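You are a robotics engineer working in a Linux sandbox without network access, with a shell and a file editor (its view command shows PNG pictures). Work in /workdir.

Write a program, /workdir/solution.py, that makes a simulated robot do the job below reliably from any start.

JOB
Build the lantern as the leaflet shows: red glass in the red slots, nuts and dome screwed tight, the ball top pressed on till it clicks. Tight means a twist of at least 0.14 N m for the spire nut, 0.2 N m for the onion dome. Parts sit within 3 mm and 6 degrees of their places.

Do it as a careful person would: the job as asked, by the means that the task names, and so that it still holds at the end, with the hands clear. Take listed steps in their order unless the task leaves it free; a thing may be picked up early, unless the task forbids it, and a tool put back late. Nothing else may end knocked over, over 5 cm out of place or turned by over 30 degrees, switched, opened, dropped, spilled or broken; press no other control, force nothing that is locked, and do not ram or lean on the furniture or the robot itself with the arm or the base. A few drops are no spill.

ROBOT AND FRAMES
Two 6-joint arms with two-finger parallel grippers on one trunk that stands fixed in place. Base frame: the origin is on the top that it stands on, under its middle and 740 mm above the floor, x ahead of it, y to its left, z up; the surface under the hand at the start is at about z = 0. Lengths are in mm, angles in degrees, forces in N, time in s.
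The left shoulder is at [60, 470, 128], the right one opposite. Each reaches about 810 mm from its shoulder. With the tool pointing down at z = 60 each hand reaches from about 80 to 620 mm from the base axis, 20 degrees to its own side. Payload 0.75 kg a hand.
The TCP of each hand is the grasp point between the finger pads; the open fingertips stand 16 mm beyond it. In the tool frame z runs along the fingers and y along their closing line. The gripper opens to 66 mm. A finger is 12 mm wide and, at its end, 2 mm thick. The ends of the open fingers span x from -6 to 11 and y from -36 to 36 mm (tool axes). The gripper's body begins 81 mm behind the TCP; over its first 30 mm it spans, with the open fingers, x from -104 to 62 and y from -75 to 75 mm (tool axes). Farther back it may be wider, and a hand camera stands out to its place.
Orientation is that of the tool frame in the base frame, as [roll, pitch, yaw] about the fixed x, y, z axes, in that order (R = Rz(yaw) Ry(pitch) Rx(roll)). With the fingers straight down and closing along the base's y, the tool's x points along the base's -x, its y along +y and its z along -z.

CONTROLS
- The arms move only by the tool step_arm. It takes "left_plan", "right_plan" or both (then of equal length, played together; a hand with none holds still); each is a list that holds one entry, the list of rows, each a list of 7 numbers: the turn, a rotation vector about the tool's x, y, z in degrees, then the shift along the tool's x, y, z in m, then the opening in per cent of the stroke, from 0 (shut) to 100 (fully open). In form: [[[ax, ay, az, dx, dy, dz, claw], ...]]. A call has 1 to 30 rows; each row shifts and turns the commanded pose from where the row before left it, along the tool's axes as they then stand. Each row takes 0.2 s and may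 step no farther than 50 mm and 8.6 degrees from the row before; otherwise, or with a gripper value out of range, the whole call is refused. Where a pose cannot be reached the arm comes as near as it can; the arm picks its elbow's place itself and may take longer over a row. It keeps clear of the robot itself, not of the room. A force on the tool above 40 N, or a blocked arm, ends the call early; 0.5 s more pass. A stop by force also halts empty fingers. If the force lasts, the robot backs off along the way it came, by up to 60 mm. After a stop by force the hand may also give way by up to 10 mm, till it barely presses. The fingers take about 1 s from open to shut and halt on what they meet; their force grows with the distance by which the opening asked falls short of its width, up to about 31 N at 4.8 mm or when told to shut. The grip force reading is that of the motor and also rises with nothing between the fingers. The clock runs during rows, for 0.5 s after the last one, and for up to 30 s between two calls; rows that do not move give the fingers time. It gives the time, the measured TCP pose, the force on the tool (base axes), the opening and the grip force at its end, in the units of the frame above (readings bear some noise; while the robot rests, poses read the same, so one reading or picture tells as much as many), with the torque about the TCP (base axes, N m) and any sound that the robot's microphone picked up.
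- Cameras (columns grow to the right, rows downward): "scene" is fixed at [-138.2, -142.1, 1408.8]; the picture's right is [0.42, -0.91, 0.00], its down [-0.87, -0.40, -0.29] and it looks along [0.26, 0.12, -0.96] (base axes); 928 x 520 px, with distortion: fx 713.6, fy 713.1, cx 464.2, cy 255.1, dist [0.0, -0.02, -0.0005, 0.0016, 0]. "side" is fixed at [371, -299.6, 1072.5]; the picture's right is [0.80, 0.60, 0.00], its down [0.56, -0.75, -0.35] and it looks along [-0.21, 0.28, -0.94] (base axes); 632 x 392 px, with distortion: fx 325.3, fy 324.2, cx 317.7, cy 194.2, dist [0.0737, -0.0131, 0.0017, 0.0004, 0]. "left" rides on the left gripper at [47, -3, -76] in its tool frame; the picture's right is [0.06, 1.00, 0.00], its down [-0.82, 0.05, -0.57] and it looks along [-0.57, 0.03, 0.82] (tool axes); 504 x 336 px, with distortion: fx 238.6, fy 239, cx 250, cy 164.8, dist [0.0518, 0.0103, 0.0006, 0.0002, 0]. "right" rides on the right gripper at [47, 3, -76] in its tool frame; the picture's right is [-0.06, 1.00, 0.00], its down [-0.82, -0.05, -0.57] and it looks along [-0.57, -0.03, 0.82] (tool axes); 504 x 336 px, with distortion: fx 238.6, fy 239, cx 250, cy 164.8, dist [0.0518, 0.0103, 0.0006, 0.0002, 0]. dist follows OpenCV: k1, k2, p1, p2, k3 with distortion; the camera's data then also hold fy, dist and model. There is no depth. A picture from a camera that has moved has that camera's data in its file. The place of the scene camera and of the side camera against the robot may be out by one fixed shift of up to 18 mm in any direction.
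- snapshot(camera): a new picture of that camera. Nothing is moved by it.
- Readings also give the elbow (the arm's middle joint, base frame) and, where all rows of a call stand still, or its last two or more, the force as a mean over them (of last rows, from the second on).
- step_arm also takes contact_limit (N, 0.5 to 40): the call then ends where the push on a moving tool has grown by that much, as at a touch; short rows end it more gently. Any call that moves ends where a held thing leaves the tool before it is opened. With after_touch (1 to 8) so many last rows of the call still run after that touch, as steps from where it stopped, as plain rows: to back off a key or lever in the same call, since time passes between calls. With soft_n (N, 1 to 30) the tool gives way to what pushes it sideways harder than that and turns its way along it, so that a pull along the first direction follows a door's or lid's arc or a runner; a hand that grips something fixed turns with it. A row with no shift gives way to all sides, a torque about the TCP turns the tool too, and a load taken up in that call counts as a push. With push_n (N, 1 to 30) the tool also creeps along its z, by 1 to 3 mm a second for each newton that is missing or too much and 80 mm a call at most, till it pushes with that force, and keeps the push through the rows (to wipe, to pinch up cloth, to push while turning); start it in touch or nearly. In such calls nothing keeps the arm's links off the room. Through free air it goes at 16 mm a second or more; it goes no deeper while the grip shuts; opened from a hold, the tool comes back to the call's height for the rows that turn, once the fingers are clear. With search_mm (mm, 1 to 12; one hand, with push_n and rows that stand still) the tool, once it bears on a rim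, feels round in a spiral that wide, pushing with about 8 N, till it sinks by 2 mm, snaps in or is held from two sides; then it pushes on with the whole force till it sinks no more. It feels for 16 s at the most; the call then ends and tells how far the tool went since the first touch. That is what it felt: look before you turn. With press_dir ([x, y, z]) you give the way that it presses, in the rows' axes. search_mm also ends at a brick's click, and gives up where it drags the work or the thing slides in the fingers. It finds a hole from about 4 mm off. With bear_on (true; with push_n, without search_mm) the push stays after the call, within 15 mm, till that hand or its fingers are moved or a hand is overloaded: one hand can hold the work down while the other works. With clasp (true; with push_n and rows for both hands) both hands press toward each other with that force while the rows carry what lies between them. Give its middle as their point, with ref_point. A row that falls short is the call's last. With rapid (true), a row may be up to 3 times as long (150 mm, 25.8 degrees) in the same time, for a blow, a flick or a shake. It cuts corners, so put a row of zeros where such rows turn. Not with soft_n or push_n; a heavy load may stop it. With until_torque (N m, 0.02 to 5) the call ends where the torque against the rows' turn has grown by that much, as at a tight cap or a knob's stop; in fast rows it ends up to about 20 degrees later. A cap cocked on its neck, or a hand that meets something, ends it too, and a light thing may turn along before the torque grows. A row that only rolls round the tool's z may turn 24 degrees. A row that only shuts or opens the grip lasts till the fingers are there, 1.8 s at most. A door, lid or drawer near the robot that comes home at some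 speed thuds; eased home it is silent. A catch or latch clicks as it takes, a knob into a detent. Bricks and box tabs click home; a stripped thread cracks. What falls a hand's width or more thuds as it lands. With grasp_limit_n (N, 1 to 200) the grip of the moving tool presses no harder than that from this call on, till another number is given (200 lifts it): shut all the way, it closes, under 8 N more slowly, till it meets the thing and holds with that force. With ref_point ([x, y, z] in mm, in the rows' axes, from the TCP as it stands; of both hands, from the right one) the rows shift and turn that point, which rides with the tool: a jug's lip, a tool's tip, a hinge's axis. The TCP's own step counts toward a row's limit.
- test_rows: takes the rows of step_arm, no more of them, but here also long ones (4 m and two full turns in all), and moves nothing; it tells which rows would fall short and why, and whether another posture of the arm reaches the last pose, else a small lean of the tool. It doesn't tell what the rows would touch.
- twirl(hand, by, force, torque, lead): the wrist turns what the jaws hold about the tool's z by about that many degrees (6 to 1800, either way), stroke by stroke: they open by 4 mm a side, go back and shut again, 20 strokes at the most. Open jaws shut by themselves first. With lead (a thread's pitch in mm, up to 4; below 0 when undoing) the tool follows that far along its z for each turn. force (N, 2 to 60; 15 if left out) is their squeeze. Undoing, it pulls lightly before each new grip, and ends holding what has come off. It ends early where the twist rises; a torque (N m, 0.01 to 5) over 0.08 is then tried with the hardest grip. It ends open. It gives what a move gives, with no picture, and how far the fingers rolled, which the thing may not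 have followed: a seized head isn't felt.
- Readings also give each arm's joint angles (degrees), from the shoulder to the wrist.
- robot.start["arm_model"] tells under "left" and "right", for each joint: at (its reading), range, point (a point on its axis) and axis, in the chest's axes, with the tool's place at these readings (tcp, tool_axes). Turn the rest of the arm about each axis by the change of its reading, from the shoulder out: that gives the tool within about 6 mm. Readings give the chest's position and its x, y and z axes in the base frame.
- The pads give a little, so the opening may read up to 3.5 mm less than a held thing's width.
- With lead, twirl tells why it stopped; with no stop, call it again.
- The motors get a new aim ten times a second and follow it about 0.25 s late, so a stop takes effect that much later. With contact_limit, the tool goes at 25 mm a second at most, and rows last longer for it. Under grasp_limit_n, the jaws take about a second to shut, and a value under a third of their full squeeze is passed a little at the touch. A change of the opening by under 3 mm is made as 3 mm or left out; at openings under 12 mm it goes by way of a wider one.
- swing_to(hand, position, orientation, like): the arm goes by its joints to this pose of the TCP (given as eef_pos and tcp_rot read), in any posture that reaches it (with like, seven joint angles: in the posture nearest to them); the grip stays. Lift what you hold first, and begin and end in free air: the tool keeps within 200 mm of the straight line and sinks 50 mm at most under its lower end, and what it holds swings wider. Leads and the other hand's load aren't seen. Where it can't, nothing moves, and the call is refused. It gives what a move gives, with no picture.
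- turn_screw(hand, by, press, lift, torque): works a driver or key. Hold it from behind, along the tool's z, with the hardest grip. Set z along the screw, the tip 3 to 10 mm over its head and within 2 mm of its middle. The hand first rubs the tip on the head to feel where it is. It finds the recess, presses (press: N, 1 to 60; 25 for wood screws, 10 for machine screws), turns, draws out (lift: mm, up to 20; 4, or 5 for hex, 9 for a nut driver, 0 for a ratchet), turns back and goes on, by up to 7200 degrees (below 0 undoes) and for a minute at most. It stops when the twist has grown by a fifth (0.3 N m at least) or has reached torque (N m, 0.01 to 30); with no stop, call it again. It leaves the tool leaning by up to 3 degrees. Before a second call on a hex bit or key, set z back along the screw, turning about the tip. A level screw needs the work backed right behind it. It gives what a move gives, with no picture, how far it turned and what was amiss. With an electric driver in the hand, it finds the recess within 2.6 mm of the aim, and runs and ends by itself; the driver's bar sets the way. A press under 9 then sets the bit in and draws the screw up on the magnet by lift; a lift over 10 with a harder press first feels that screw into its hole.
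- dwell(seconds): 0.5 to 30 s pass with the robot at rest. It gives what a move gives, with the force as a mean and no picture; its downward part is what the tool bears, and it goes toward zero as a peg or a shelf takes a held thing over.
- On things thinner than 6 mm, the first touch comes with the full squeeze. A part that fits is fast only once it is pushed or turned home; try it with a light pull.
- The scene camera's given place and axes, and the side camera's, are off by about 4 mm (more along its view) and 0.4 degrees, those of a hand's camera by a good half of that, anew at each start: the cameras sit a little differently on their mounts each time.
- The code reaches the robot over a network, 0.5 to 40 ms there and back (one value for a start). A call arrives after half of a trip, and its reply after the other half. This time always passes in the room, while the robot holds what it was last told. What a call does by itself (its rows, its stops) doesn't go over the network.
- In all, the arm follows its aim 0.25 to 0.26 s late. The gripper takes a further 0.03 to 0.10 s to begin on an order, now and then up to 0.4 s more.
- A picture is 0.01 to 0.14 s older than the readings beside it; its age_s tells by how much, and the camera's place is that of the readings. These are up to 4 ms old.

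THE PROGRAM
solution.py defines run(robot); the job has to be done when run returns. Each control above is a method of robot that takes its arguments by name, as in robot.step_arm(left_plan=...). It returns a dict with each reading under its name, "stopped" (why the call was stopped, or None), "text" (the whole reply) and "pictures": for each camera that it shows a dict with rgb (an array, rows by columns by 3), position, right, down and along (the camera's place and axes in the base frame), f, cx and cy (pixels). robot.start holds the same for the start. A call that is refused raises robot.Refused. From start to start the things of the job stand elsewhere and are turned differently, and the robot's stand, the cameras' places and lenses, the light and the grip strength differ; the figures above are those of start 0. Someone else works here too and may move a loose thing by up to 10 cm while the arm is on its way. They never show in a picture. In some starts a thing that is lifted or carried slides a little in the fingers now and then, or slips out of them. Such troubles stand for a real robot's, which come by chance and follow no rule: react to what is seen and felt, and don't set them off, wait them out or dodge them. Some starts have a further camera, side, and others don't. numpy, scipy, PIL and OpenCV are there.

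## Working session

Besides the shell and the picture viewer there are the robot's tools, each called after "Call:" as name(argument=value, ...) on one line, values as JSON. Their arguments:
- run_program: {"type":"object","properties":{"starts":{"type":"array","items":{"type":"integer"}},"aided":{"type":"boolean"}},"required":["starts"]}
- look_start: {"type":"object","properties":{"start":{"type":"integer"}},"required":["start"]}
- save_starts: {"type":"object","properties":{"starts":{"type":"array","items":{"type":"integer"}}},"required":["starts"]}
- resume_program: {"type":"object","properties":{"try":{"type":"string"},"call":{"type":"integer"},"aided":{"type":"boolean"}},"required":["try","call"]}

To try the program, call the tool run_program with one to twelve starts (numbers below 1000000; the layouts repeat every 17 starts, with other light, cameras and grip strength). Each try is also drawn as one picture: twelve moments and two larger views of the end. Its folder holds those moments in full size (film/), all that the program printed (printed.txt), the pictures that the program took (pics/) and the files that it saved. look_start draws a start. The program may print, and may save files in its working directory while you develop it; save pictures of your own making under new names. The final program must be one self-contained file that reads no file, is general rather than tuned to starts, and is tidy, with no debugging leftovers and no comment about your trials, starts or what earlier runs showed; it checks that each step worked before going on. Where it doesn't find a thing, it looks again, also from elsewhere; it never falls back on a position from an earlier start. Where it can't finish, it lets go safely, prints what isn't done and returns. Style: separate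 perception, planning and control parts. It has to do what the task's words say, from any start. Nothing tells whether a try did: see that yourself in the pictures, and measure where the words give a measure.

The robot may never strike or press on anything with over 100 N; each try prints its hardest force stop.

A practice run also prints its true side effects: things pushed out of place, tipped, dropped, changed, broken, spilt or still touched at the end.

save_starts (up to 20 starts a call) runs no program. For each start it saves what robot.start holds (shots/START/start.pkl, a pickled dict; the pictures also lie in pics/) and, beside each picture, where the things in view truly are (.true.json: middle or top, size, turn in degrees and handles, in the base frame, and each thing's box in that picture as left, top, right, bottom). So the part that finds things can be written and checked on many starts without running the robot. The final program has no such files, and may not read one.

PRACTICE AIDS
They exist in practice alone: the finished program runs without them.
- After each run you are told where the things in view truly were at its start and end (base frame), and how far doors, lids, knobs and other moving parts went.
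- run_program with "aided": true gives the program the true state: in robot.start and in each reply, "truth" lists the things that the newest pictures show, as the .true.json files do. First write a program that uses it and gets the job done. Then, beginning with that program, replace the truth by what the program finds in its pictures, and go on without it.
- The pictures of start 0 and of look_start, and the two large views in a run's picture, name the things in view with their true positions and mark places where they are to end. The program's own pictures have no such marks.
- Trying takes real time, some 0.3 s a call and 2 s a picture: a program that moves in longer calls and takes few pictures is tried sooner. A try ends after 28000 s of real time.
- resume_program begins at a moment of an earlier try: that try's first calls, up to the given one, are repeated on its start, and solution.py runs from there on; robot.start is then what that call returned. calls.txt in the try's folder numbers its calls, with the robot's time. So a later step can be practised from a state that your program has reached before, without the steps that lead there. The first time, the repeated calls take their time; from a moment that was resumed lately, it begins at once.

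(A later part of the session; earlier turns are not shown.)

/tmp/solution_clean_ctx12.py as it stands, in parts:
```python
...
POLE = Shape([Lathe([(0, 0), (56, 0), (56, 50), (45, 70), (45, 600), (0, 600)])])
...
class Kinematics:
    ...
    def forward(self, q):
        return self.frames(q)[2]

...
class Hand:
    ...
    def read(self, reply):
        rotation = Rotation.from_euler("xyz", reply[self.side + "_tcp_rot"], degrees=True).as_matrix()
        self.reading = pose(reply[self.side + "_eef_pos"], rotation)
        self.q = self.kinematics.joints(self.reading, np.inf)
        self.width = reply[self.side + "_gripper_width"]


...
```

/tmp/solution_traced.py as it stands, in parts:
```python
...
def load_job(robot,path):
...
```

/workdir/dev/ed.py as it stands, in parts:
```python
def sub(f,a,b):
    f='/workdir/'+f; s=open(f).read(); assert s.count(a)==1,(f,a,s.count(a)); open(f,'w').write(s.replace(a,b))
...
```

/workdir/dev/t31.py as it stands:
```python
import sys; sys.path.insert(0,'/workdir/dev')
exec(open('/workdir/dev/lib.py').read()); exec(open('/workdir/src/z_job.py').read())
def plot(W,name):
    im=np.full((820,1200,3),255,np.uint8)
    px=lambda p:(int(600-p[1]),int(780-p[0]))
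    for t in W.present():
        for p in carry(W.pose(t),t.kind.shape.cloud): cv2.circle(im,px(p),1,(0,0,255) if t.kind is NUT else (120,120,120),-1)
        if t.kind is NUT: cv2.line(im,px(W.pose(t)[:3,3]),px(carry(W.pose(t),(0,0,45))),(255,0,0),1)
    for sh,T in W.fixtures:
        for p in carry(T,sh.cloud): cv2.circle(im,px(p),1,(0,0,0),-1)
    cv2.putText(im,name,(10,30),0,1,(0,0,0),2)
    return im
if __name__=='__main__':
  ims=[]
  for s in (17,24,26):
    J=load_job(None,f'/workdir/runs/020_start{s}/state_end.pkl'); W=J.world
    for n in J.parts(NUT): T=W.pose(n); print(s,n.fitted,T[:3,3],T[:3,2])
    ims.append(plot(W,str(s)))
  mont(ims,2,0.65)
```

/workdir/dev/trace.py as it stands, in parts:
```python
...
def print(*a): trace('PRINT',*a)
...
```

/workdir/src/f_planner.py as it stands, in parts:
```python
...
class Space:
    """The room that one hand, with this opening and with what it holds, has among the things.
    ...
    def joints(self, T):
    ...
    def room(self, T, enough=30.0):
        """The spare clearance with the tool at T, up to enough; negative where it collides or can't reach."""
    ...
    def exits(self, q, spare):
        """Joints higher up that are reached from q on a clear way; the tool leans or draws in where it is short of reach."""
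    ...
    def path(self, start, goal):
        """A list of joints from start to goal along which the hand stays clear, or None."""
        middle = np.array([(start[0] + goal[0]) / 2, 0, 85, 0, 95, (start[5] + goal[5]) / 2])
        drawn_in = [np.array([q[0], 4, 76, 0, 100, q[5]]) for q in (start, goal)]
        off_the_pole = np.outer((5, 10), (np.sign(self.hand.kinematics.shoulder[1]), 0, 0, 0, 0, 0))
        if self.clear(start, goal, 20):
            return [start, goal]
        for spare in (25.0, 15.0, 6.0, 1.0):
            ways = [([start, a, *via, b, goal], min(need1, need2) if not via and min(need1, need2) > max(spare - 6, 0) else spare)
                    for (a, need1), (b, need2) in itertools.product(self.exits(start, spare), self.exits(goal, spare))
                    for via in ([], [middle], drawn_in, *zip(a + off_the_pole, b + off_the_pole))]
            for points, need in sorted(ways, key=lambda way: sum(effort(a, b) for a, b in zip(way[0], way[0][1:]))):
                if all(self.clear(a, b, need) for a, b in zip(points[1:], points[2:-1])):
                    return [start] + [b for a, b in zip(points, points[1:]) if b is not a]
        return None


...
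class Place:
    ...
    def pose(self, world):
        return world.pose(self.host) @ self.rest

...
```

```bash
cd /workdir && export OMP_NUM_THREADS=1 OPENBLAS_NUM_THREADS=1; cat > dev/t58.py <<'EOF'
exec(open('/workdir/dev/t31.py').read().split("\nif __name__")[0])
def trace_exits(*a): pass
L=pickle.load(open('/workdir/runs/032_start36/log.pkl','rb'))
J=load_job(None,'/workdir/runs/032_start36/state_trouble80.pkl'); W=J.world; H=W.hands['right']
d={n:(name,k,o) for n,name,k,o in L}
H.read(d[78][2])
sp=Space(W,H,H.width)
s=sp.joints(W.pose(H)); g=np.array([96,23,104,-15,61,-58.])
p=sp.path(s,g)
print(p and [H.kinematics.forward(q)[:3,3].round() for q in p])
E=sp.exits(s,1.0); G=sp.exits(g,1.0)
for sw in (5,10):
  for a,_ in E[2:]:
    for b,_ in G[-2:]:
        o=np.array([-sw,0,0,0,0,0]); print(sw,a.round(),b.round(),[round(float(sp.room(H.kinematics.forward(a+o+f*(b-a))))) for f in np.linspace(0,1,11)])
cv2.imwrite('/tmp/a.png',plot(W,'x'))
EOF
python3 dev/t58.py
```

```text
None
5 [ 83.  60.  28.  13. 100.  60.] [ 96.  12.  89. -13.  86. -64.] [9, 14, 4, 8, -13, -21, -16, -13, -18, -18, 8]
5 [ 83.  60.  28.  13. 100.  60.] [ 97.   2.  89. -15.  83. -62.] [9, 7, 4, 7, -14, -21, -12, -23, -19, -6, 22]
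5 [83. 52. 35. 14. 94. 58.] [ 96.  12.  89. -13.  86. -64.] [8, 4, 2, -1, -17, -17, -12, -17, -18, -16, 8]
5 [83. 52. 35. 14. 94. 58.] [ 97.   2.  89. -15.  83. -62.] [8, -3, 4, -6, -15, -16, -9, -17, -17, -4, 22]
5 [82. 46. 36. 14. 92. 58.] [ 96.  12.  89. -13.  86. -64.] [8, 5, 4, -10, -16, -13, -10, -20, -20, -14, 8]
5 [82. 46. 36. 14. 92. 58.] [ 97.   2.  89. -15.  83. -62.] [8, -2, 3, -11, -16, -16, -3, -23, -23, -2, 22]
10 [ 83.  60.  28.  13. 100.  60.] [ 96.  12.  89. -13.  86. -64.] [2, 7, 15, 20, 17, 19, 7, 12, -11, -11, 7]
10 [ 83.  60.  28.  13. 100.  60.] [ 97.   2.  89. -15.  83. -62.] [2, 11, 17, 29, 15, 15, 11, 15, -2, -2, 21]
10 [83. 52. 35. 14. 94. 58.] [ 96.  12.  89. -13.  86. -64.] [20, 17, 19, 21, 19, 18, 16, 21, -7, -9, 7]
10 [83. 52. 35. 14. 94. 58.] [ 97.   2.  89. -15.  83. -62.] [20, 20, 26, 18, 18, 15, 9, 10, -6, 0, 21]
10 [82. 46. 36. 14. 92. 58.] [ 96.  12.  89. -13.  86. -64.] [30, 30, 25, 22, 20, 18, 14, 18, -6, -7, 7]
10 [82. 46. 36. 14. 92. 58.] [ 97.   2.  89. -15.  83. -62.] [30, 30, 24, 18, 19, 15, 10, 7, -8, 0, 21]
```

View /tmp/a.png

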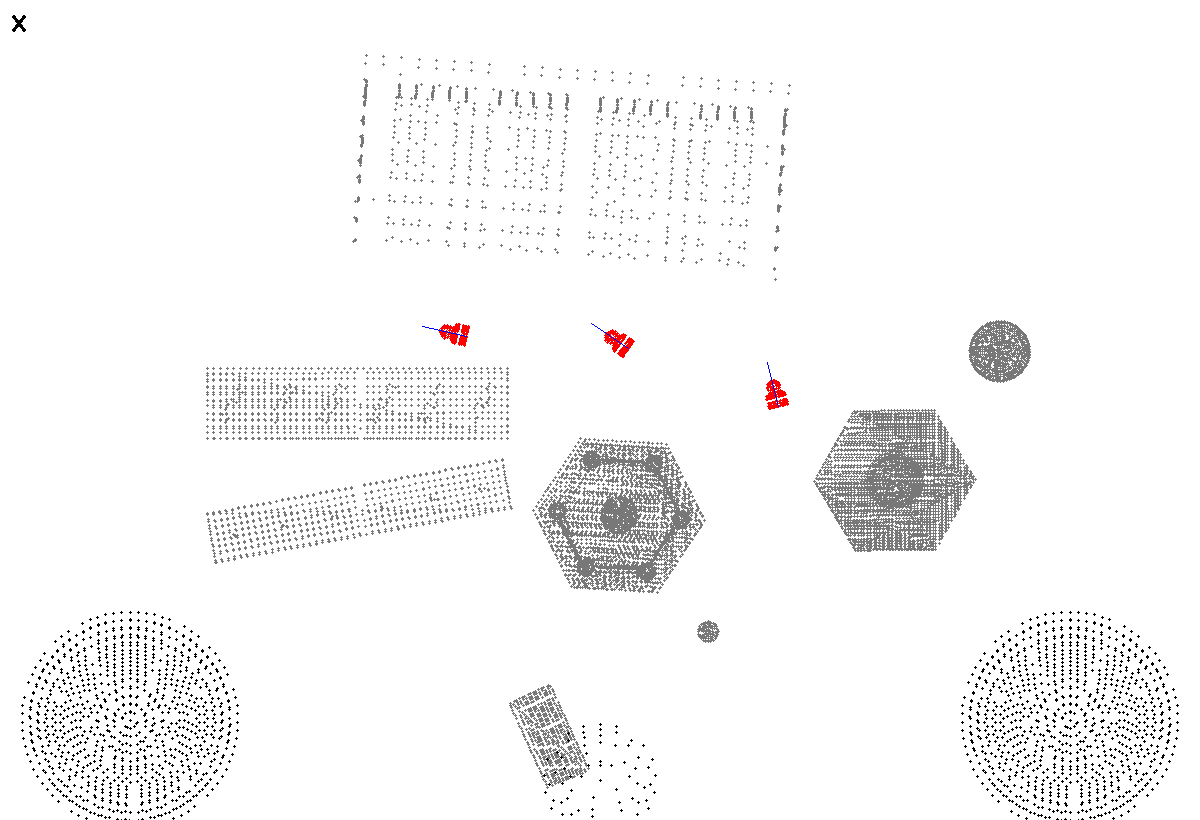

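```bash
cd /workdir && cat src/a_geometry.py | sed -n 85,255p; sed -n 105,129p src/b_parts.py
```

```text
def lifted(T, height):
    return pose((0, 0, height)) @ T


class Block:
    """A convex solid with flat faces, given by its corners."""

    def __init__(self, corners, weight=1.0):
        self.corners = np.asarray(corners, float)
        self.weight = weight
        hull = ConvexHull(self.corners)
        self.planes = np.unique(hull.equations.round(5), axis=0)
        self.triangles = self.corners[hull.simplices]
        self.edges = []
        for face, neighbours in enumerate(hull.neighbors):
            for k, other in enumerate(neighbours):
                n1, n2 = hull.equations[face, :3], hull.equations[other, :3]
                if other > face and n1 @ n2 < 0.99:
                    a, b = self.corners[np.delete(hull.simplices[face], k)]
                    self.edges.append((a, b, n1, n2))

    def moved(self, T):
        return Block(carry(T, self.corners), self.weight)

    def surface(self, spacing):
        points = []
        for a, b, c in self.triangles:
            steps = np.linspace(0, 1, 2 + int(np.linalg.norm([b - a, c - b, a - c], axis=1).max() / spacing))
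            u, v = np.meshgrid(steps, steps)
            points.append(a + np.outer(u[u + v < 1.001], b - a) + np.outer(v[u + v < 1.001], c - a))
        return np.vstack(points)

    def edge_samples(self, eye, pitch):
        """Rows of point, tangent, outward direction and outline flag, for the edges seen from the eye."""
        rows = []
        for a, b, n1, n2 in self.edges:
            front1, front2 = n1 @ (eye - a) > 0, n2 @ (eye - a) > 0
            if front1 or front2:
                rows.append(line_samples(a, b, n1 + n2, front1 != front2, eye, pitch))
        return rows


class Lathe:
    """A turned solid about an upright axis; the profile (radius, z) runs up the outside."""

    def __init__(self, profile, at=(0, 0, 0), weight=1.0):
        self.profile = np.asarray(profile, float)
        self.at = np.asarray(at, float)
        self.weight = weight
        step = np.diff(self.profile, axis=0)
        self.normals = unit(np.c_[step[:, 1], -step[:, 0]])
        self.cones = np.array([[*self.at[:2], a[1] + self.at[2], b[1] + self.at[2], a[0], (b[0] - a[0]) / (b[1] - a[1])]
                               for a, b in zip(self.profile, self.profile[1:]) if b[1] > a[1]])

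    def moved(self, T):
        return Lathe(self.profile, carry(T, self.at), self.weight)

    def surface(self, spacing):
        rings = [ring for a, b in zip(self.profile, self.profile[1:])
                 for ring in np.linspace(a, b, 2 + int(np.linalg.norm(b - a) / spacing))]
        return self.at + [polar(r, angle, z) for r, z in rings
                          for angle in np.linspace(0, 360, 5 + int(2 * np.pi * r / spacing))]

    def edge_samples(self, eye, pitch):
        rows = []
        for x, y, z0, z1, r0, slope in self.cones:
            away = eye[:2] - (x, y)
            cosine = (r0 + slope * (eye[2] - z0)) / (np.hypot(*away) + 1e-9)
            for side in (-1, 1) if abs(cosine) < 1 else ():
                out = polar(1, heading(away) + side * np.arccos(cosine) / RAD)
                a, b = (x, y, z0) + r0 * out, (x, y, z1) + (r0 + slope * (z1 - z0)) * out
                rows.append(line_samples(a, b, out - (0, 0, slope), True, eye, pitch))
        for (r, z), n1, n2 in zip(self.profile[1:], self.normals, self.normals[1:]):
            centre = self.at + (0, 0, z)
            count = max(8, int(2 * np.pi * r / (pitch * np.linalg.norm(eye - centre))))
            angles = np.arange(count) * 2 * np.pi / count
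            out = np.c_[np.cos(angles), np.sin(angles), np.zeros(count)]
            points = centre + r * out
            normals = [n[0] * out + (0, 0, n[1]) for n in (n1, n2)]
            front1, front2 = [np.sum(n * (eye - points), axis=1) > 0 for n in normals]
            outline = front1 != front2
            tangents = np.c_[-out[:, 1], out[:, 0], out[:, 2]]
            rows.append(np.c_[points, tangents, normals[0] + normals[1], outline][outline | (front1 & (n1 @ n2 < 0.75))])
        return rows


def line_samples(a, b, outward, outline, eye, pitch):
    count = int(np.linalg.norm(unit(a - eye) - unit(b - eye)) / pitch + 0.6)
    points = a + (b - a) * ((np.arange(count) + 0.5) / max(count, 1))[:, None]
    return np.c_[points, np.tile([*unit(b - a), *outward, outline], (count, 1))]


def box(xs, ys, zs, weight=1.0):
    return Block(list(itertools.product(xs, ys, zs)), weight)


def hexagon(radius, zs, weight=1.0):
    return Block([polar(radius, 60 * k, z) for k in range(6) for z in zs], weight)


class Shape:
    """A rigid set of solids."""

    def __init__(self, solids):
        self.solids = list(solids)
        blocks = [s.planes for s in self.solids if isinstance(s, Block)]
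        self.planes = np.vstack(blocks + [np.zeros((0, 4))])
        self.first_plane = np.cumsum([0] + [len(b) for b in blocks])[:-1]
        self.cones = np.vstack([s.cones for s in self.solids if isinstance(s, Lathe)] + [np.zeros((0, 6))])
        corners = [s.corners for s in self.solids if isinstance(s, Block)]
        corners += [[(x + r, y + r, z1), (x - r, y - r, z0)]
                    for x, y, z0, z1, r0, k in self.cones for r in [max(r0, r0 + k * (z1 - z0))]]
        low, high = np.vstack(corners).min(axis=0), np.vstack(corners).max(axis=0)
        self.low, self.high = low, high
        self.centre, self.radius = (low + high) / 2, np.linalg.norm(high - low) / 2

    @cached_property
    def cloud(self):
        """Points spread over the surface."""
        spacing = np.clip((self.radius / 60) ** 2, 3, 20)
        points = np.vstack([solid.surface(spacing) for solid in self.solids])
        return points[np.unique((points / spacing).round(), axis=0, return_index=True)[1]]

    def contains(self, points):
        inside = np.zeros(len(points), bool)
        if len(self.planes):
            depths = points @ self.planes[:, :3].T + self.planes[:, 3]
            inside |= (np.maximum.reduceat(depths, self.first_plane, axis=1) <= 0).any(axis=1)
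        for x, y, z0, z1, r0, slope in self.cones:
            z = points[:, 2]
            inside |= (z >= z0) & (z <= z1) & (np.hypot(points[:, 0] - x, points[:, 1] - y) <= r0 + slope * (z - z0))
        return inside

    def hit(self, eye, ends, reach=1.0, shrink=0.0):
        """Which of the rays from the eye through the ends meet a solid within reach times their length."""
        result, rays = np.zeros(len(ends), bool), ends - eye + 1e-9
        lengths, to_centre = np.sqrt(np.einsum("ij,ij->i", rays, rays)), self.centre - eye
        along = np.clip(rays @ to_centre / lengths, 0, reach * lengths)
        gaps = to_centre @ to_centre - along * (2 * rays @ to_centre / lengths - along)
        near = np.flatnonzero(gaps < (self.radius - min(shrink, 0)) ** 2)
        for first in range(0, len(near), 1000):
            result[near[first:first + 1000]] = self.meets(eye, rays[near[first:first + 1000]], reach, shrink)
        return result

    def meets(self, eye, d, reach, shrink):
        met = np.zeros(len(d), bool)
        if len(self.planes):
            rate = d @ self.planes[:, :3].T
            t = -(self.planes[:, :3] @ eye + self.planes[:, 3] + shrink) / rate
            enter = np.maximum.reduceat(np.where(rate < 0, t, 0), self.first_plane, axis=1)
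            leave = np.minimum.reduceat(np.where(rate > 0, t, reach), self.first_plane, axis=1)
            met |= (np.maximum(enter, 0) < np.minimum(leave, reach)).any(axis=1)
        if len(self.cones):
            x, y, z0, z1, r0, slope = self.cones.T
            dx, dy, dz = d.T[:, :, None]
            ta, tb = (z0 + shrink / 4 - eye[2]) / dz, (z1 - shrink / 4 - eye[2]) / dz
            enter, leave = np.maximum(np.minimum(ta, tb), 0), np.minimum(np.maximum(ta, tb), reach)
            ox, oy, r = eye[0] - x, eye[1] - y, r0 - shrink + slope * (eye[2] - z0)
            a = dx * dx + dy * dy - (slope * dz) ** 2
            b = ox * dx + oy * dy - r * slope * dz
            c = ox * ox + oy * oy - r * r
            nearest = np.clip(-b / np.maximum(a, 1e-9), enter, np.maximum(enter, leave))
            met |= ((enter < leave) & ((a * nearest + 2 * b) * nearest + c < 0)).any(axis=1)
        return met

    def edge_samples(self, eye, pitch):
        rows = [np.c_[r, np.full(len(r), s.weight)] for s in self.solids if s.weight for r in s.edge_samples(eye, pitch)]
        return np.vstack(rows + [np.zeros((0, 11))])

             low_grips=[Grip(40, 2.4, -8, (0, 180))] + [Grip(height, 44.6, 5, (90, 270), play)
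                                                        for play in (18, 8) for height in (44, 28, 12)])
ROOF = Kind("roof", roof_solids(), 120, Grip(13, 56.4, 7))
NUT = Kind("nut", [Lathe([(0, 0), (9.5, 0), (9.5, 12), (4.3, 15.6), (5.8, 17.6), (6.55, 20.4), (5.7, 23.3), (0.5, 27),
                          (0, 27)])], grip=Grip(8, 19, 5, centred=True), lying=9.5)
DOME = Kind("dome", [Lathe([(0, 0), (29.3, 0), (29.3, 8.6), (29.9, 14), (28.7, 20.1), (25.1, 27), (17.3, 34), (10.1, 40.8),
                            (7, SHOULDER), (2.1, SHOULDER), (2.1, SPIKE_TOP), (0, SPIKE_TOP)])],
            grip=Grip(12, 59, 8, centred=True))
BALL = Kind("ball", [Lathe([(0, 0), (6.8, 0)] + [(10 * np.cos(a * RAD), 12 + 10 * np.sin(a * RAD))
                                                 for a in range(-45, 91, 15)])], grip=Grip(12, 20, 7))


BLADE = np.array([(x, y, FINGERTIP) for x in (-2, 8) for y in (0, 2)] + [(x, y, -50) for x in (-23, 20) for y in (3, 36)])


def finger_solids(side):
    """One finger with the gripper shut, in the tool frame."""
    return [Block(BLADE * (1, side, 1)), box((-23, 32), (2 * side, 30 * side), (-81, -52), 0)]


FINGERS = {side: Shape(finger_solids(side)) for side in (-1, 1)}
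HAND_BODY = Shape([box((-25, 35), (-75, 75), (-111, -81)), box((30, 63), (-22, 22), (-111, -70)),
                   box((-109, -25), (-23, 23), (-130, -94)), box((-40, 45), (-38, 38), (-220, -104))])
POLE = Shape([Lathe([(0, 0), (56, 0), (56, 50), (45, 70), (45, 600), (0, 600)])])
ARM_FOOT = Shape([Lathe([(0, 0), (108, 0), (108, 22), (70, 24), (70, 170), (0, 170)])])
```

```bash
cd /workdir && export OMP_NUM_THREADS=1 OPENBLAS_NUM_THREADS=1; cat > /tmp/e.py <<'EOF'
exec(open('/workdir/dev/ed.py').read())
sub('src/f_planner.py','''np.outer((5, 10),''','''np.outer((8, 18),''')
sub('src/a_geometry.py','''** 2, 3, 20)''','''** 2, 3, 12)''')
EOF
python3 /tmp/e.py; time python3 dev/t58.py | head -1;  python3 dev/build.py src/z_job.py dev/state.py dev/trace.py; python3 dev/names.py; grep -n "\.cloud" src/*.py | grep -i "leaflet\|kind.shape" | cut -c1-170
```

```text
None
unused ['finger_solids', 'load_job']
unused methods []
src/d_world.py:218:                         + [carry(self.pose(t), t.kind.shape.cloud) for t in self.present(without)])
src/f_planner.py:322:    tool = lifted(tool, -min(carry(tool @ held, part.kind.shape.cloud)[:, 2].min(), tip_heights(tool, 0).min()))
src/f_planner.py:331:    room = cKDTree(world.cloud([part])[:, :2]).query(spots)[0] - (30 if part.kind.is_long else part.kind.shape.high[0])
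src/f_planner.py:418:    points, tree = carry(lifted(start, 3), part.kind.shape.cloud[::3]), cKDTree(world.cloud([part])[:, :2])
real	0m1.248s
user	0m1.141s
sys	0m0.094s
```

```bash
cd /workdir && export OMP_NUM_THREADS=1 OPENBLAS_NUM_THREADS=1; cat >> dev/t58.py <<'EOF'
print(len(W.fixtures[0][0].cloud),len(POLE.cloud))
for sw in (8,18):
  o=np.array([-sw,0,0,0,0,0])
  for a,_ in E[2:]: print(sw,'a',a.round(),[round(float(sp.room(H.kinematics.forward(a+f*o)))) for f in np.linspace(0,1,11)])
  for a,_ in G: print(sw,'b',a.round(),[round(float(sp.room(H.kinematics.forward(a+f*o)))) for f in np.linspace(0,1,11)])
  a,b=E[-1][0],G[-1][0]; print([round(float(sp.room(H.kinematics.forward(a+o+f*(b-a))))) for f in np.linspace(0,1,11)])
EOF
python3 dev/t58.py | tail -22
```

```text
None
1346 1346
8 b [ 96.  23. 104. -15.  61. -58.] [4, 7, 6, 7, 5, 8, 6, 6, 3, 2, 2]
8 b [ 96.  20. 102. -14.  65. -59.] [5, 7, 6, 7, 5, 8, 6, 6, 2, 2, 1]
8 b [ 96.  18. 100. -14.  70. -61.] [5, 9, 6, 8, 7, 9, 9, 6, 2, 2, 1]
8 b [ 96.  15.  96. -13.  77. -62.] [6, 9, 6, 8, 5, 8, 7, 6, 3, 2, 2]
8 b [ 96.  12.  89. -13.  86. -64.] [4, 7, 6, 7, 6, 8, 7, 6, 3, 2, 3]
8 b [ 97.   7.  84. -14.  90. -65.] [13, 14, 17, 22, 22, 18, 16, 14, 12, 10, 9]
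[-3, -1, 11, 17, 2, 1, 0, 3, -20, -16, 9]
18 b [ 96.  23. 104. -15.  61. -58.] [4, 5, 6, 7, 2, 0, 3, 2, 7, 16, 13]
18 b [ 96.  20. 102. -14.  65. -59.] [5, 5, 6, 7, 2, 0, 1, 7, 15, 19, 15]
18 b [ 96.  18. 100. -14.  70. -61.] [5, 7, 9, 7, 2, -1, 1, 7, 15, 23, 25]
18 b [ 96.  15.  96. -13.  77. -62.] [6, 6, 7, 7, 2, 0, 3, 8, 14, 24, 30]
18 b [ 96.  12.  89. -13.  86. -64.] [4, 6, 7, 7, 2, 0, 3, 6, 14, 25, 30]
18 b [ 97.   7.  84. -14.  90. -65.] [13, 18, 20, 15, 10, 9, 10, 12, 18, 26, 30]
[-8, -3, -3, -3, -2, 17, 30, 30, 30, 27, 30]
```

Call:
run_program(starts=[52,53,54,55,56,57,58,59])

```text
start 52: the program ran to its end; ended at 1552 s after 1251 calls; force stops 0; side effects: none; picture: runs/033_start52/film.png
truly, at the start (base frame, mm): lantern base middle [295.0, -98.0, 63.0], turned -104.0 degrees; candle socket middle [430.0, -172.0, 14.0], turned -165.0 degrees; short candle middle [459.0, -266.0, 29.0], turned 60.0 degrees; lantern column middle [307.0, 307.0, 60.0], turned -107.0 degrees; pierced brass panel middle [414.0, 297.0, 59.0], turned -29.0 degrees; lantern column middle [293.0, 259.0, 60.0], turned -107.0 degrees; red glass panel middle [417.0, 147.0, 59.0], turned -29.0 degrees; lantern column middle [279.0, 211.0, 60.0], turned -107.0 degrees; pierced brass panel middle [415.0, 247.0, 59.0], turned -29.0 degrees; lantern column middle [264.0, 163.0, 60.0], turned -107.0 degrees; red glass panel middle [418.0, 97.0, 59.0], turned -29.0 degrees; lantern column middle [250.0, 115.0, 60.0], turned -107.0 degrees; pierced brass panel middle [416.0, 197.0, 59.0], turned -29.0 degrees; lantern column middle [236.0, 67.0, 60.0], turned -107.0 degrees; red glass panel middle [419.0, 47.0, 59.0], turned -29.0 degrees; lantern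 roof middle [257.0, -337.0, 14.0], turned -74.0 degrees
truly, at the end (base frame, mm): lantern base middle [295.0, -99.0, 63.0], turned -104.0 degrees; candle socket middle [295.0, -99.0, 30.0], turned -148.0 degrees; short candle middle [296.0, -99.0, 57.0], turned 73.0 degrees; lantern column middle [250.0, -56.0, 64.0], turned -149.0 degrees; pierced brass panel middle [243.0, -87.0, 63.0], turned -104.0 degrees; lantern column middle [310.0, -38.0, 64.0], turned -133.0 degrees; red glass panel middle [281.0, -50.0, 63.0], turned 16.0 degrees; lantern column middle [236.0, -117.0, 64.0], turned -115.0 degrees; pierced brass panel middle [333.0, -60.0, 63.0], turned -44.0 degrees; lantern column middle [355.0, -81.0, 64.0], turned -135.0 degrees; red glass panel middle [258.0, -137.0, 63.0], turned -44.0 degrees; lantern column middle [281.0, -159.0, 64.0], turned -119.0 degrees; pierced brass panel middle [310.0, -150.0, 63.0], turned -163.0 degrees; lantern column middle [340.0, -142.0, 64.0], turned -134.0 degrees; red glass panel middle [350.0, -114.0, 63.0], turned 76.0 degrees; lantern roof middle [296.0, -98.0, 126.0], turned -104.0 degrees
troubles 2 | [1251 1552s] PRINT The lantern is built. | [1251 1552s] real 1912.42 cpu 162.61 MB 243

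start 53: the program ran to its end; ended at 1589 s after 1216 calls; force stops 0; side effects: none; picture: runs/033_start53/film.png
truly, at the start (base frame, mm): lantern base middle [266.0, -19.0, 63.0], turned -93.0 degrees; candle socket middle [398.0, -94.0, 14.0], turned 98.0 degrees; short candle middle [165.0, -350.0, 29.0], turned -128.0 degrees; lantern column middle [248.0, 364.0, 60.0], turned -80.0 degrees; pierced brass panel middle [377.0, 368.0, 59.0], turned -29.0 degrees; lantern column middle [257.0, 314.0, 60.0], turned -80.0 degrees; red glass panel middle [379.0, 218.0, 59.0], turned -29.0 degrees; lantern column middle [266.0, 265.0, 60.0], turned -80.0 degrees; pierced brass panel middle [378.0, 318.0, 59.0], turned -29.0 degrees; lantern column middle [275.0, 216.0, 60.0], turned -80.0 degrees; red glass panel middle [379.0, 168.0, 59.0], turned -29.0 degrees; lantern column middle [284.0, 167.0, 60.0], turned -80.0 degrees; pierced brass panel middle [378.0, 268.0, 59.0], turned -29.0 degrees; lantern column middle [293.0, 118.0, 60.0], turned -80.0 degrees; red glass panel middle [380.0, 118.0, 59.0], turned -29.0 degrees; lantern roof middle [301.0, -295.0, 14.0], turned -89.0 degrees
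truly, at the end (base frame, mm): lantern base middle [263.0, -26.0, 63.0], turned -95.0 degrees; candle socket middle [263.0, -26.0, 30.0], turned 137.0 degrees; lantern column middle [269.0, 36.0, 64.0], turned -110.0 degrees; pierced brass panel middle [294.0, 18.0, 63.0], turned -35.0 degrees; lantern column middle [212.0, 10.0, 64.0], turned -126.0 degrees; red glass panel middle [240.0, 25.0, 63.0], turned 25.0 degrees; lantern column middle [320.0, 0.0, 64.0], turned -95.0 degrees; pierced brass panel middle [210.0, -23.0, 63.0], turned -95.0 degrees; lantern column middle [207.0, -52.0, 64.0], turned -107.0 degrees; red glass panel middle [317.0, -32.0, 63.0], turned -95.0 degrees; lantern column middle [315.0, -62.0, 64.0], turned -96.0 degrees; pierced brass panel middle [285.0, -75.0, 63.0], turned -156.0 degrees; lantern column middle [257.0, -87.0, 64.0], turned -92.0 degrees; red glass panel middle [232.0, -70.0, 63.0], turned -35.0 degrees; lantern roof middle [264.0, -25.0, 126.0], turned -95.0 degrees; spire nut middle [207.0, -52.0, 129.0], turned -117.0 degrees
troubles 1 | [1216 1589s] PRINT The lantern is built. | [1216 1589s] real 1981.70 cpu 199.39 MB 243

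start 54: the program ran to its end; ended at 553 s after 388 calls; force stops 0; side effects: none; picture: runs/033_start54/film.png
truly, at the start (base frame, mm): lantern base middle [289.0, -57.0, 63.0], turned -94.0 degrees; candle socket middle [137.0, -193.0, 14.0], turned -69.0 degrees; short candle middle [403.0, 50.0, 29.0], turned 24.0 degrees; lantern column middle [300.0, 351.0, 60.0], turned -94.0 degrees; pierced brass panel middle [391.0, 373.0, 59.0], turned -23.0 degrees; lantern column middle [296.0, 301.0, 60.0], turned -94.0 degrees; red glass panel middle [409.0, 224.0, 59.0], turned -23.0 degrees; lantern column middle [293.0, 251.0, 60.0], turned -94.0 degrees; pierced brass panel middle [397.0, 323.0, 59.0], turned -23.0 degrees; lantern column middle [289.0, 202.0, 60.0], turned -94.0 degrees; red glass panel middle [415.0, 174.0, 59.0], turned -23.0 degrees; lantern column middle [286.0, 152.0, 60.0], turned -94.0 degrees; pierced brass panel middle [403.0, 274.0, 59.0], turned -23.0 degrees; lantern column middle [282.0, 102.0, 60.0], turned -94.0 degrees; red glass panel middle [421.0, 125.0, 59.0], turned -23.0 degrees; lantern roof middle [274.0, -342.0, 14.0], turned -1.0 degrees
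truly, at the end (base frame, mm): lantern base middle [289.0, -57.0, 63.0], turned -94.0 degrees; candle socket middle [289.0, -56.0, 30.0], turned -70.0 degrees; short candle middle [289.0, -56.0, 57.0], turned -11.0 degrees; lantern column middle [293.0, 5.0, 64.0], turned -138.0 degrees; pierced brass panel middle [391.0, 373.0, 59.0], turned -23.0 degrees; lantern column middle [238.0, -22.0, 64.0], turned -124.0 degrees; red glass panel middle [409.0, 224.0, 59.0], turned -23.0 degrees; lantern column middle [344.0, -29.0, 64.0], turned -109.0 degrees; pierced brass panel middle [397.0, 323.0, 59.0], turned -23.0 degrees; lantern column middle [233.0, -84.0, 64.0], turned -124.0 degrees; red glass panel middle [214.0, 276.0, 1.0], turned -60.0 degrees; lantern column middle [341.0, -90.0, 64.0], turned -110.0 degrees; pierced brass panel middle [403.0, 274.0, 59.0], turned -23.0 degrees; lantern column middle [285.0, -118.0, 64.0], turned -108.0 degrees; red glass panel middle [259.0, -101.0, 63.0], turned -34.0 degrees; lantern roof middle [274.0, -342.0, 14.0], turned -1.0 degrees
troubles 12 | [388 553s] PRINT Not fitted: panel, panel, panel, panel, panel, roof, dome, ball, nut, nut, nut | [388 553s] real 499.28 cpu 68.10 MB 243

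start 55: the program ran to its end; ended at 1510 s after 1130 calls; force stops 0; side effects: none; picture: runs/033_start55/film.png
truly, at the start (base frame, mm): lantern base middle [287.0, -30.0, 63.0], turned -90.0 degrees; candle socket middle [410.0, -54.0, 14.0], turned -37.0 degrees; short candle middle [470.0, -367.0, 29.0], turned 70.0 degrees; lantern column middle [255.0, 371.0, 60.0], turned -87.0 degrees; pierced brass panel middle [448.0, 321.0, 59.0], turned -29.0 degrees; lantern column middle [257.0, 321.0, 60.0], turned -87.0 degrees; red glass panel middle [451.0, 171.0, 59.0], turned -29.0 degrees; lantern column middle [260.0, 271.0, 60.0], turned -87.0 degrees; pierced brass panel middle [449.0, 271.0, 59.0], turned -29.0 degrees; lantern column middle [263.0, 221.0, 60.0], turned -87.0 degrees; red glass panel middle [453.0, 121.0, 59.0], turned -29.0 degrees; lantern column middle [265.0, 171.0, 60.0], turned -87.0 degrees; pierced brass panel middle [450.0, 221.0, 59.0], turned -29.0 degrees; lantern column middle [268.0, 121.0, 60.0], turned -87.0 degrees; red glass panel middle [454.0, 71.0, 59.0], turned -29.0 degrees; lantern roof middle [278.0, -294.0, 14.0], turned 57.0 degrees
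truly, at the end (base frame, mm): lantern base middle [286.0, -29.0, 63.0], turned -90.0 degrees; candle socket middle [286.0, -29.0, 30.0], turned -38.0 degrees; short candle middle [286.0, -30.0, 57.0], turned 116.0 degrees; lantern column middle [286.0, 33.0, 64.0], turned -116.0 degrees; pierced brass panel middle [314.0, 17.0, 63.0], turned -30.0 degrees; lantern column middle [233.0, 2.0, 64.0], turned -122.0 degrees; red glass panel middle [260.0, 17.0, 63.0], turned -150.0 degrees; lantern column middle [340.0, 1.0, 64.0], turned -105.0 degrees; pierced brass panel middle [235.0, -30.0, 63.0], turned -90.0 degrees; lantern column middle [233.0, -61.0, 64.0], turned -102.0 degrees; red glass panel middle [340.0, -30.0, 63.0], turned -90.0 degrees; lantern column middle [340.0, -61.0, 64.0], turned -89.0 degrees; pierced brass panel middle [313.0, -76.0, 63.0], turned -150.0 degrees; lantern column middle [286.0, -92.0, 64.0], turned -105.0 degrees; red glass panel middle [260.0, -76.0, 63.0], turned -30.0 degrees; lantern roof middle [287.0, -29.0, 126.0], turned 30.0 degrees
troubles 0 | [1130 1510s] PRINT The lantern is built. | [1130 1510s] real 1851.51 cpu 209.11 MB 242

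start 56: the program ran to its end; ended at 1623 s after 1355 calls; force stops 0; side effects: none; picture: runs/033_start56/film.png
truly, at the start (base frame, mm): lantern base middle [247.0, -27.0, 63.0], turned -89.0 degrees; candle socket middle [512.0, -415.0, 14.0], turned 11.0 degrees; short candle middle [388.0, -121.0, 29.0], turned -100.0 degrees; lantern column middle [130.0, 351.0, 60.0], turned -62.0 degrees; pierced brass panel middle [373.0, 370.0, 59.0], turned -24.0 degrees; lantern column middle [153.0, 307.0, 60.0], turned -62.0 degrees; red glass panel middle [388.0, 221.0, 59.0], turned -24.0 degrees; lantern column middle [176.0, 263.0, 60.0], turned -62.0 degrees; pierced brass panel middle [378.0, 320.0, 59.0], turned -24.0 degrees; lantern column middle [199.0, 219.0, 60.0], turned -62.0 degrees; red glass panel middle [394.0, 171.0, 59.0], turned -24.0 degrees; lantern column middle [223.0, 174.0, 60.0], turned -62.0 degrees; pierced brass panel middle [383.0, 270.0, 59.0], turned -24.0 degrees; lantern column middle [246.0, 130.0, 60.0], turned -62.0 degrees; red glass panel middle [399.0, 121.0, 59.0], turned -24.0 degrees; lantern roof middle [261.0, -277.0, 14.0], turned -84.0 degrees
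truly, at the end (base frame, mm): lantern base middle [242.0, -34.0, 63.0], turned -90.0 degrees; candle socket middle [242.0, -34.0, 30.0], turned 10.0 degrees; short candle middle [242.0, -34.0, 57.0], turned -84.0 degrees; lantern column middle [241.0, 27.0, 64.0], turned -17.0 degrees; pierced brass panel middle [269.0, 15.0, 63.0], turned -30.0 degrees; lantern column middle [188.0, -4.0, 64.0], turned -104.0 degrees; red glass panel middle [213.0, 14.0, 63.0], turned -150.0 degrees; lantern column middle [296.0, -4.0, 64.0], turned -59.0 degrees; pierced brass panel middle [188.0, -35.0, 63.0], turned -90.0 degrees; lantern column middle [189.0, -66.0, 64.0], turned -74.0 degrees; red glass panel middle [296.0, -34.0, 63.0], turned -90.0 degrees; lantern column middle [295.0, -65.0, 64.0], turned -69.0 degrees; pierced brass panel middle [268.0, -81.0, 63.0], turned -150.0 degrees; lantern column middle [243.0, -97.0, 64.0], turned -68.0 degrees; red glass panel middle [218.0, -80.0, 63.0], turned -30.0 degrees; lantern roof middle [242.0, -34.0, 126.0], turned 30.0 degrees
troubles 4 | [1355 1623s] PRINT The lantern is built. | [1355 1623s] real 2069.37 cpu 161.95 MB 242

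start 57: the program ran to its end; ended at 1517 s after 1149 calls; force stops 0; side effects: none; picture: runs/033_start57/film.png
truly, at the start (base frame, mm): lantern base middle [287.0, -30.0, 63.0], turned -90.0 degrees; candle socket middle [472.0, -152.0, 14.0], turned -131.0 degrees; short candle middle [433.0, -59.0, 29.0], turned -93.0 degrees; lantern column middle [225.0, 409.0, 60.0], turned -97.0 degrees; pierced brass panel middle [331.0, 350.0, 59.0], turned -6.0 degrees; lantern column middle [219.0, 360.0, 60.0], turned -97.0 degrees; red glass panel middle [391.0, 212.0, 59.0], turned -6.0 degrees; lantern column middle [213.0, 310.0, 60.0], turned -97.0 degrees; pierced brass panel middle [351.0, 304.0, 59.0], turned -6.0 degrees; lantern column middle [207.0, 260.0, 60.0], turned -97.0 degrees; red glass panel middle [411.0, 167.0, 59.0], turned -6.0 degrees; lantern column middle [201.0, 211.0, 60.0], turned -97.0 degrees; pierced brass panel middle [371.0, 258.0, 59.0], turned -6.0 degrees; lantern column middle [194.0, 161.0, 60.0], turned -97.0 degrees; red glass panel middle [431.0, 121.0, 59.0], turned -6.0 degrees; lantern roof middle [234.0, -356.0, 14.0], turned 118.0 degrees
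truly, at the end (base frame, mm): lantern base middle [286.0, -32.0, 63.0], turned -90.0 degrees; candle socket middle [286.0, -32.0, 30.0], turned -115.0 degrees; lantern column middle [287.0, 30.0, 64.0], turned -135.0 degrees; pierced brass panel middle [313.0, 15.0, 63.0], turned -30.0 degrees; lantern column middle [232.0, 0.0, 64.0], turned -149.0 degrees; red glass panel middle [261.0, 12.0, 63.0], turned 30.0 degrees; lantern column middle [341.0, -1.0, 64.0], turned -105.0 degrees; pierced brass panel middle [230.0, -32.0, 63.0], turned -90.0 degrees; lantern column middle [232.0, -63.0, 64.0], turned -120.0 degrees; red glass panel middle [340.0, -33.0, 63.0], turned -90.0 degrees; lantern column middle [340.0, -64.0, 64.0], turned -90.0 degrees; pierced brass panel middle [313.0, -78.0, 63.0], turned -150.0 degrees; lantern column middle [287.0, -94.0, 64.0], turned -120.0 degrees; red glass panel middle [261.0, -79.0, 63.0], turned -30.0 degrees; lantern roof middle [287.0, -31.0, 126.0], turned 150.0 degrees; spire nut middle [286.0, 30.0, 129.0], turned 133.0 degrees
troubles 1 | [1149 1517s] PRINT The lantern is built. | [1149 1517s] real 1924.90 cpu 219.56 MB 241

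start 58: the program ran to its end; ended at 1412 s after 1094 calls; force stops 0; side effects: none; picture: runs/033_start58/film.png
truly, at the start (base frame, mm): lantern base middle [264.0, -9.0, 63.0], turned -105.0 degrees; candle socket middle [396.0, -276.0, 14.0], turned 180.0 degrees; short candle middle [136.0, 42.0, 29.0], turned 75.0 degrees; lantern column middle [192.0, 459.0, 60.0], turned -86.0 degrees; pierced brass panel middle [396.0, 432.0, 59.0], turned -35.0 degrees; lantern column middle [195.0, 409.0, 60.0], turned -86.0 degrees; red glass panel middle [383.0, 283.0, 59.0], turned -35.0 degrees; lantern column middle [199.0, 359.0, 60.0], turned -86.0 degrees; pierced brass panel middle [392.0, 382.0, 59.0], turned -35.0 degrees; lantern column middle [202.0, 309.0, 60.0], turned -86.0 degrees; red glass panel middle [379.0, 233.0, 59.0], turned -35.0 degrees; lantern column middle [205.0, 259.0, 60.0], turned -86.0 degrees; pierced brass panel middle [387.0, 332.0, 59.0], turned -35.0 degrees; lantern column middle [208.0, 209.0, 60.0], turned -86.0 degrees; red glass panel middle [374.0, 183.0, 59.0], turned -35.0 degrees; lantern roof middle [150.0, -308.0, 14.0], turned -107.0 degrees
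truly, at the end (base frame, mm): lantern base middle [264.0, -9.0, 63.0], turned -104.0 degrees; short candle middle [264.0, -9.0, 57.0], turned 44.0 degrees; lantern column middle [220.0, 35.0, 64.0], turned -103.0 degrees; pierced brass panel middle [213.0, 6.0, 63.0], turned -104.0 degrees; lantern column middle [280.0, 51.0, 64.0], turned -120.0 degrees; red glass panel middle [250.0, 43.0, 63.0], turned 16.0 degrees; lantern column middle [204.0, -26.0, 64.0], turned -119.0 degrees; pierced brass panel middle [301.0, 30.0, 63.0], turned -44.0 degrees; lantern column middle [324.0, 7.0, 64.0], turned -105.0 degrees; red glass panel middle [228.0, -45.0, 63.0], turned -44.0 degrees; lantern column middle [249.0, -69.0, 64.0], turned -105.0 degrees; pierced brass panel middle [279.0, -61.0, 63.0], turned -164.0 degrees; lantern column middle [309.0, -52.0, 64.0], turned -91.0 degrees; red glass panel middle [314.0, -23.0, 63.0], turned -104.0 degrees; lantern roof middle [264.0, -9.0, 126.0], turned 15.0 degrees; spire nut middle [205.0, -26.0, 129.0], turned -46.0 degrees
troubles 0 | [1094 1412s] PRINT The lantern is built. | [1094 1412s] real 1751.54 cpu 165.53 MB 242

start 59: the program ran to its end; ended at 1820 s after 1427 calls; force stops 0; side effects: none; picture: runs/033_start59/film.png
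truly, at the start (base frame, mm): lantern base middle [264.0, -51.0, 63.0], turned -108.0 degrees; candle socket middle [449.0, -252.0, 14.0], turned -155.0 degrees; short candle middle [419.0, -118.0, 29.0], turned 29.0 degrees; lantern column middle [268.0, 368.0, 60.0], turned -97.0 degrees; pierced brass panel middle [370.0, 376.0, 59.0], turned -33.0 degrees; lantern column middle [262.0, 318.0, 60.0], turned -97.0 degrees; red glass panel middle [363.0, 226.0, 59.0], turned -33.0 degrees; lantern column middle [257.0, 268.0, 60.0], turned -97.0 degrees; pierced brass panel middle [368.0, 326.0, 59.0], turned -33.0 degrees; lantern column middle [251.0, 219.0, 60.0], turned -97.0 degrees; red glass panel middle [361.0, 176.0, 59.0], turned -33.0 degrees; lantern column middle [245.0, 169.0, 60.0], turned -97.0 degrees; pierced brass panel middle [365.0, 276.0, 59.0], turned -33.0 degrees; lantern column middle [240.0, 119.0, 60.0], turned -97.0 degrees; red glass panel middle [358.0, 126.0, 59.0], turned -33.0 degrees; lantern roof middle [307.0, -429.0, 14.0], turned -74.0 degrees
truly, at the end (base frame, mm): lantern base middle [263.0, -50.0, 63.0], turned -108.0 degrees; candle socket middle [264.0, -50.0, 30.0], turned -142.0 degrees; short candle middle [264.0, -50.0, 57.0], turned -126.0 degrees; lantern column middle [223.0, -4.0, 64.0], turned -153.0 degrees; pierced brass panel middle [213.0, -33.0, 63.0], turned -108.0 degrees; lantern column middle [283.0, 9.0, 64.0], turned -124.0 degrees; red glass panel middle [254.0, 0.0, 63.0], turned 12.0 degrees; lantern column middle [202.0, -63.0, 64.0], turned -121.0 degrees; pierced brass panel middle [302.0, -16.0, 63.0], turned -48.0 degrees; lantern column middle [324.0, -38.0, 64.0], turned -109.0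 degrees; red glass panel middle [223.0, -86.0, 63.0], turned -48.0 degrees; lantern column middle [244.0, -109.0, 64.0], turned -130.0 degrees; pierced brass panel middle [275.0, -105.0, 63.0], turned -168.0 degrees; lantern column middle [305.0, -96.0, 64.0], turned -112.0 degrees; red glass panel middle [314.0, -68.0, 63.0], turned -108.0 degrees; lantern roof middle [264.0, -50.0, 126.0], turned 11.0 degrees
troubles 6 | [1427 1820s] PRINT Not fitted: ball | [1427 1820s] real 2105.20 cpu 156.34 MB 236
```

```bash
cd /workdir; grep -h "TROUBLE\|PRINT\|HUNTED\|tight exit\|REPLY" runs/033_start54/trace.txt | cut -c1-250 | uniq | head -60
```

```text
[374 532s] PRINT Trouble: the left arm has no clear way.
[374 532s] TROUBLE the left arm has no clear way [414.46 174.4   91.34] ['insert', 'bring', '_travel2', 'travel'] 
[375 534s] PRINT Trouble: the left arm has no clear way.
[375 534s] TROUBLE the left arm has no clear way [413.82 174.92 133.48] ['insert', 'bring', '_travel2', 'travel'] 
[376 535s] PRINT Trouble: the left arm has no clear way.
[376 535s] TROUBLE the left arm has no clear way [413.18 174.81 175.48] ['insert', 'bring', '_travel2', 'travel'] 
[377 536s] PRINT Trouble: the left arm has no clear way.
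[377 536s] TROUBLE the left arm has no clear way [412.27 174.81 220.33] ['insert', 'bring', '_travel2', 'travel'] 
[378 538s] PRINT Trouble: the left arm has no clear way.
[378 538s] TROUBLE the left arm has no clear way [412.16 174.64 265.36] ['insert', 'bring', '_travel2', 'travel'] 
[379 539s] PRINT Trouble: the left arm has no clear way.
[379 539s] TROUBLE the left arm has no clear way [411.32 174.3  310.4 ] ['insert', 'bring', '_travel2', 'travel'] 
[380 540s] PRINT Trouble: the left arm has no clear way.
[380 540s] TROUBLE the left arm has no clear way [410.56 174.42 343.72] ['insert', 'bring', '_travel2', 'travel'] 
[380 540s] PRINT Trouble: the left arm has no clear way.
[380 540s] TROUBLE the left arm has no clear way [410.56 174.42 343.72] ['insert', 'bring', '_travel2', 'travel'] 
[380 540s] PRINT Trouble: the left arm has no clear way.
[380 540s] TROUBLE the left arm has no clear way [410.56 174.42 343.72] ['insert', 'bring', '_travel2', 'travel'] 
[380 540s] PRINT Trouble: the left arm has no clear way.
[380 540s] TROUBLE the left arm has no clear way [410.56 174.42 343.72] ['insert', 'bring', '_travel2', 'travel'] 
[380 540s] PRINT Trouble: the left arm has no clear way.
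[380 540s] TROUBLE the left arm has no clear way [410.56 174.42 343.72] ['insert', 'bring', '_travel2', 'travel'] 
[380 540s] PRINT Trouble: the left arm has no clear way.
[380 540s] TROUBLE the left arm has no clear way [410.56 174.42 343.72] ['insert', 'bring', '_travel2', 'travel'] 
[380 540s] PRINT Stopped: the panel can't be fitted.
[388 553s] PRINT Not fitted: panel, panel, panel, panel, panel, roof, dome, ball, nut, nut, nut
```

```bash
cd /workdir && for s in 59 52 53 56 57; do echo == $s; grep -h "TROUBLE\|HUNTED\|Stopped" runs/033_start$s/trace.txt | cut -c1-220; done; grep -c "tight exit" runs/033*/trace.txt
```

```text
== 59
[282 427s] TROUBLE the column is not in the left hand [251.59 269.47 102.7 ] ['take', 'check_width'] 
[1160 1427s] TROUBLE the ball is not in the right hand [ 382.19 -201.37   41.73] ['take', 'check_width'] 
[1250 1548s] TROUBLE the ball doesn't click [259.02 -50.64 194.87] ['fasten', 'press'] 
[1271 1580s] TROUBLE the ball doesn't click [258.98 -50.25 197.54] ['fasten', 'press'] 
[1292 1615s] TROUBLE the ball doesn't click [258.62 -50.57 199.13] ['fasten', 'press'] 
[1301 1634s] TROUBLE the ball is not on the lantern [258.83 -50.38 199.1 ] ['fasten', 'press', 'measure'] 
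[1426 1814s] PRINT Stopped: can't find: ball.
== 52
[682 865s] TROUBLE the right arm was stopped on its way [ 391.96 -270.27   76.16] ['insert', 'bring', '_travel2', 'travel', 'follow'] 
[1213 1501s] TROUBLE the ball is not where it was [480.14 -96.49  10.76] ['take', 'observe_loose'] 
== 53
[1079 1443s] TROUBLE the dome is not in the right hand [ 445.24 -409.54   72.38] ['take', 'check_width'] 
== 56
[220 334s] TROUBLE the column is not in the left hand [206.34 217.78 104.91] ['take', 'check_width'] 
[293 412s] TROUBLE the column is not in the left hand [159.78 307.69 104.03] ['take', 'check_width'] 
[596 746s] TROUBLE the nut is not where it was put [140.  115.    9.5] ['check_placed'] 
[683 887s] TROUBLE the nut is not in the right hand [ 423.39 -270.11   35.55] ['take', 'check_width'] 
== 57
[876 1178s] TROUBLE the nut is not on the lantern [237.62 -55.84 131.22] ['fasten', 'screw', 'regrip', 'measure'] 
runs/033_start52/trace.txt:0
runs/033_start53/trace.txt:5
runs/033_start54/trace.txt:0
runs/033_start55/trace.txt:1
runs/033_start56/trace.txt:0
runs/033_start57/trace.txt:0
runs/033_start58/trace.txt:0
runs/033_start59/trace.txt:0
```

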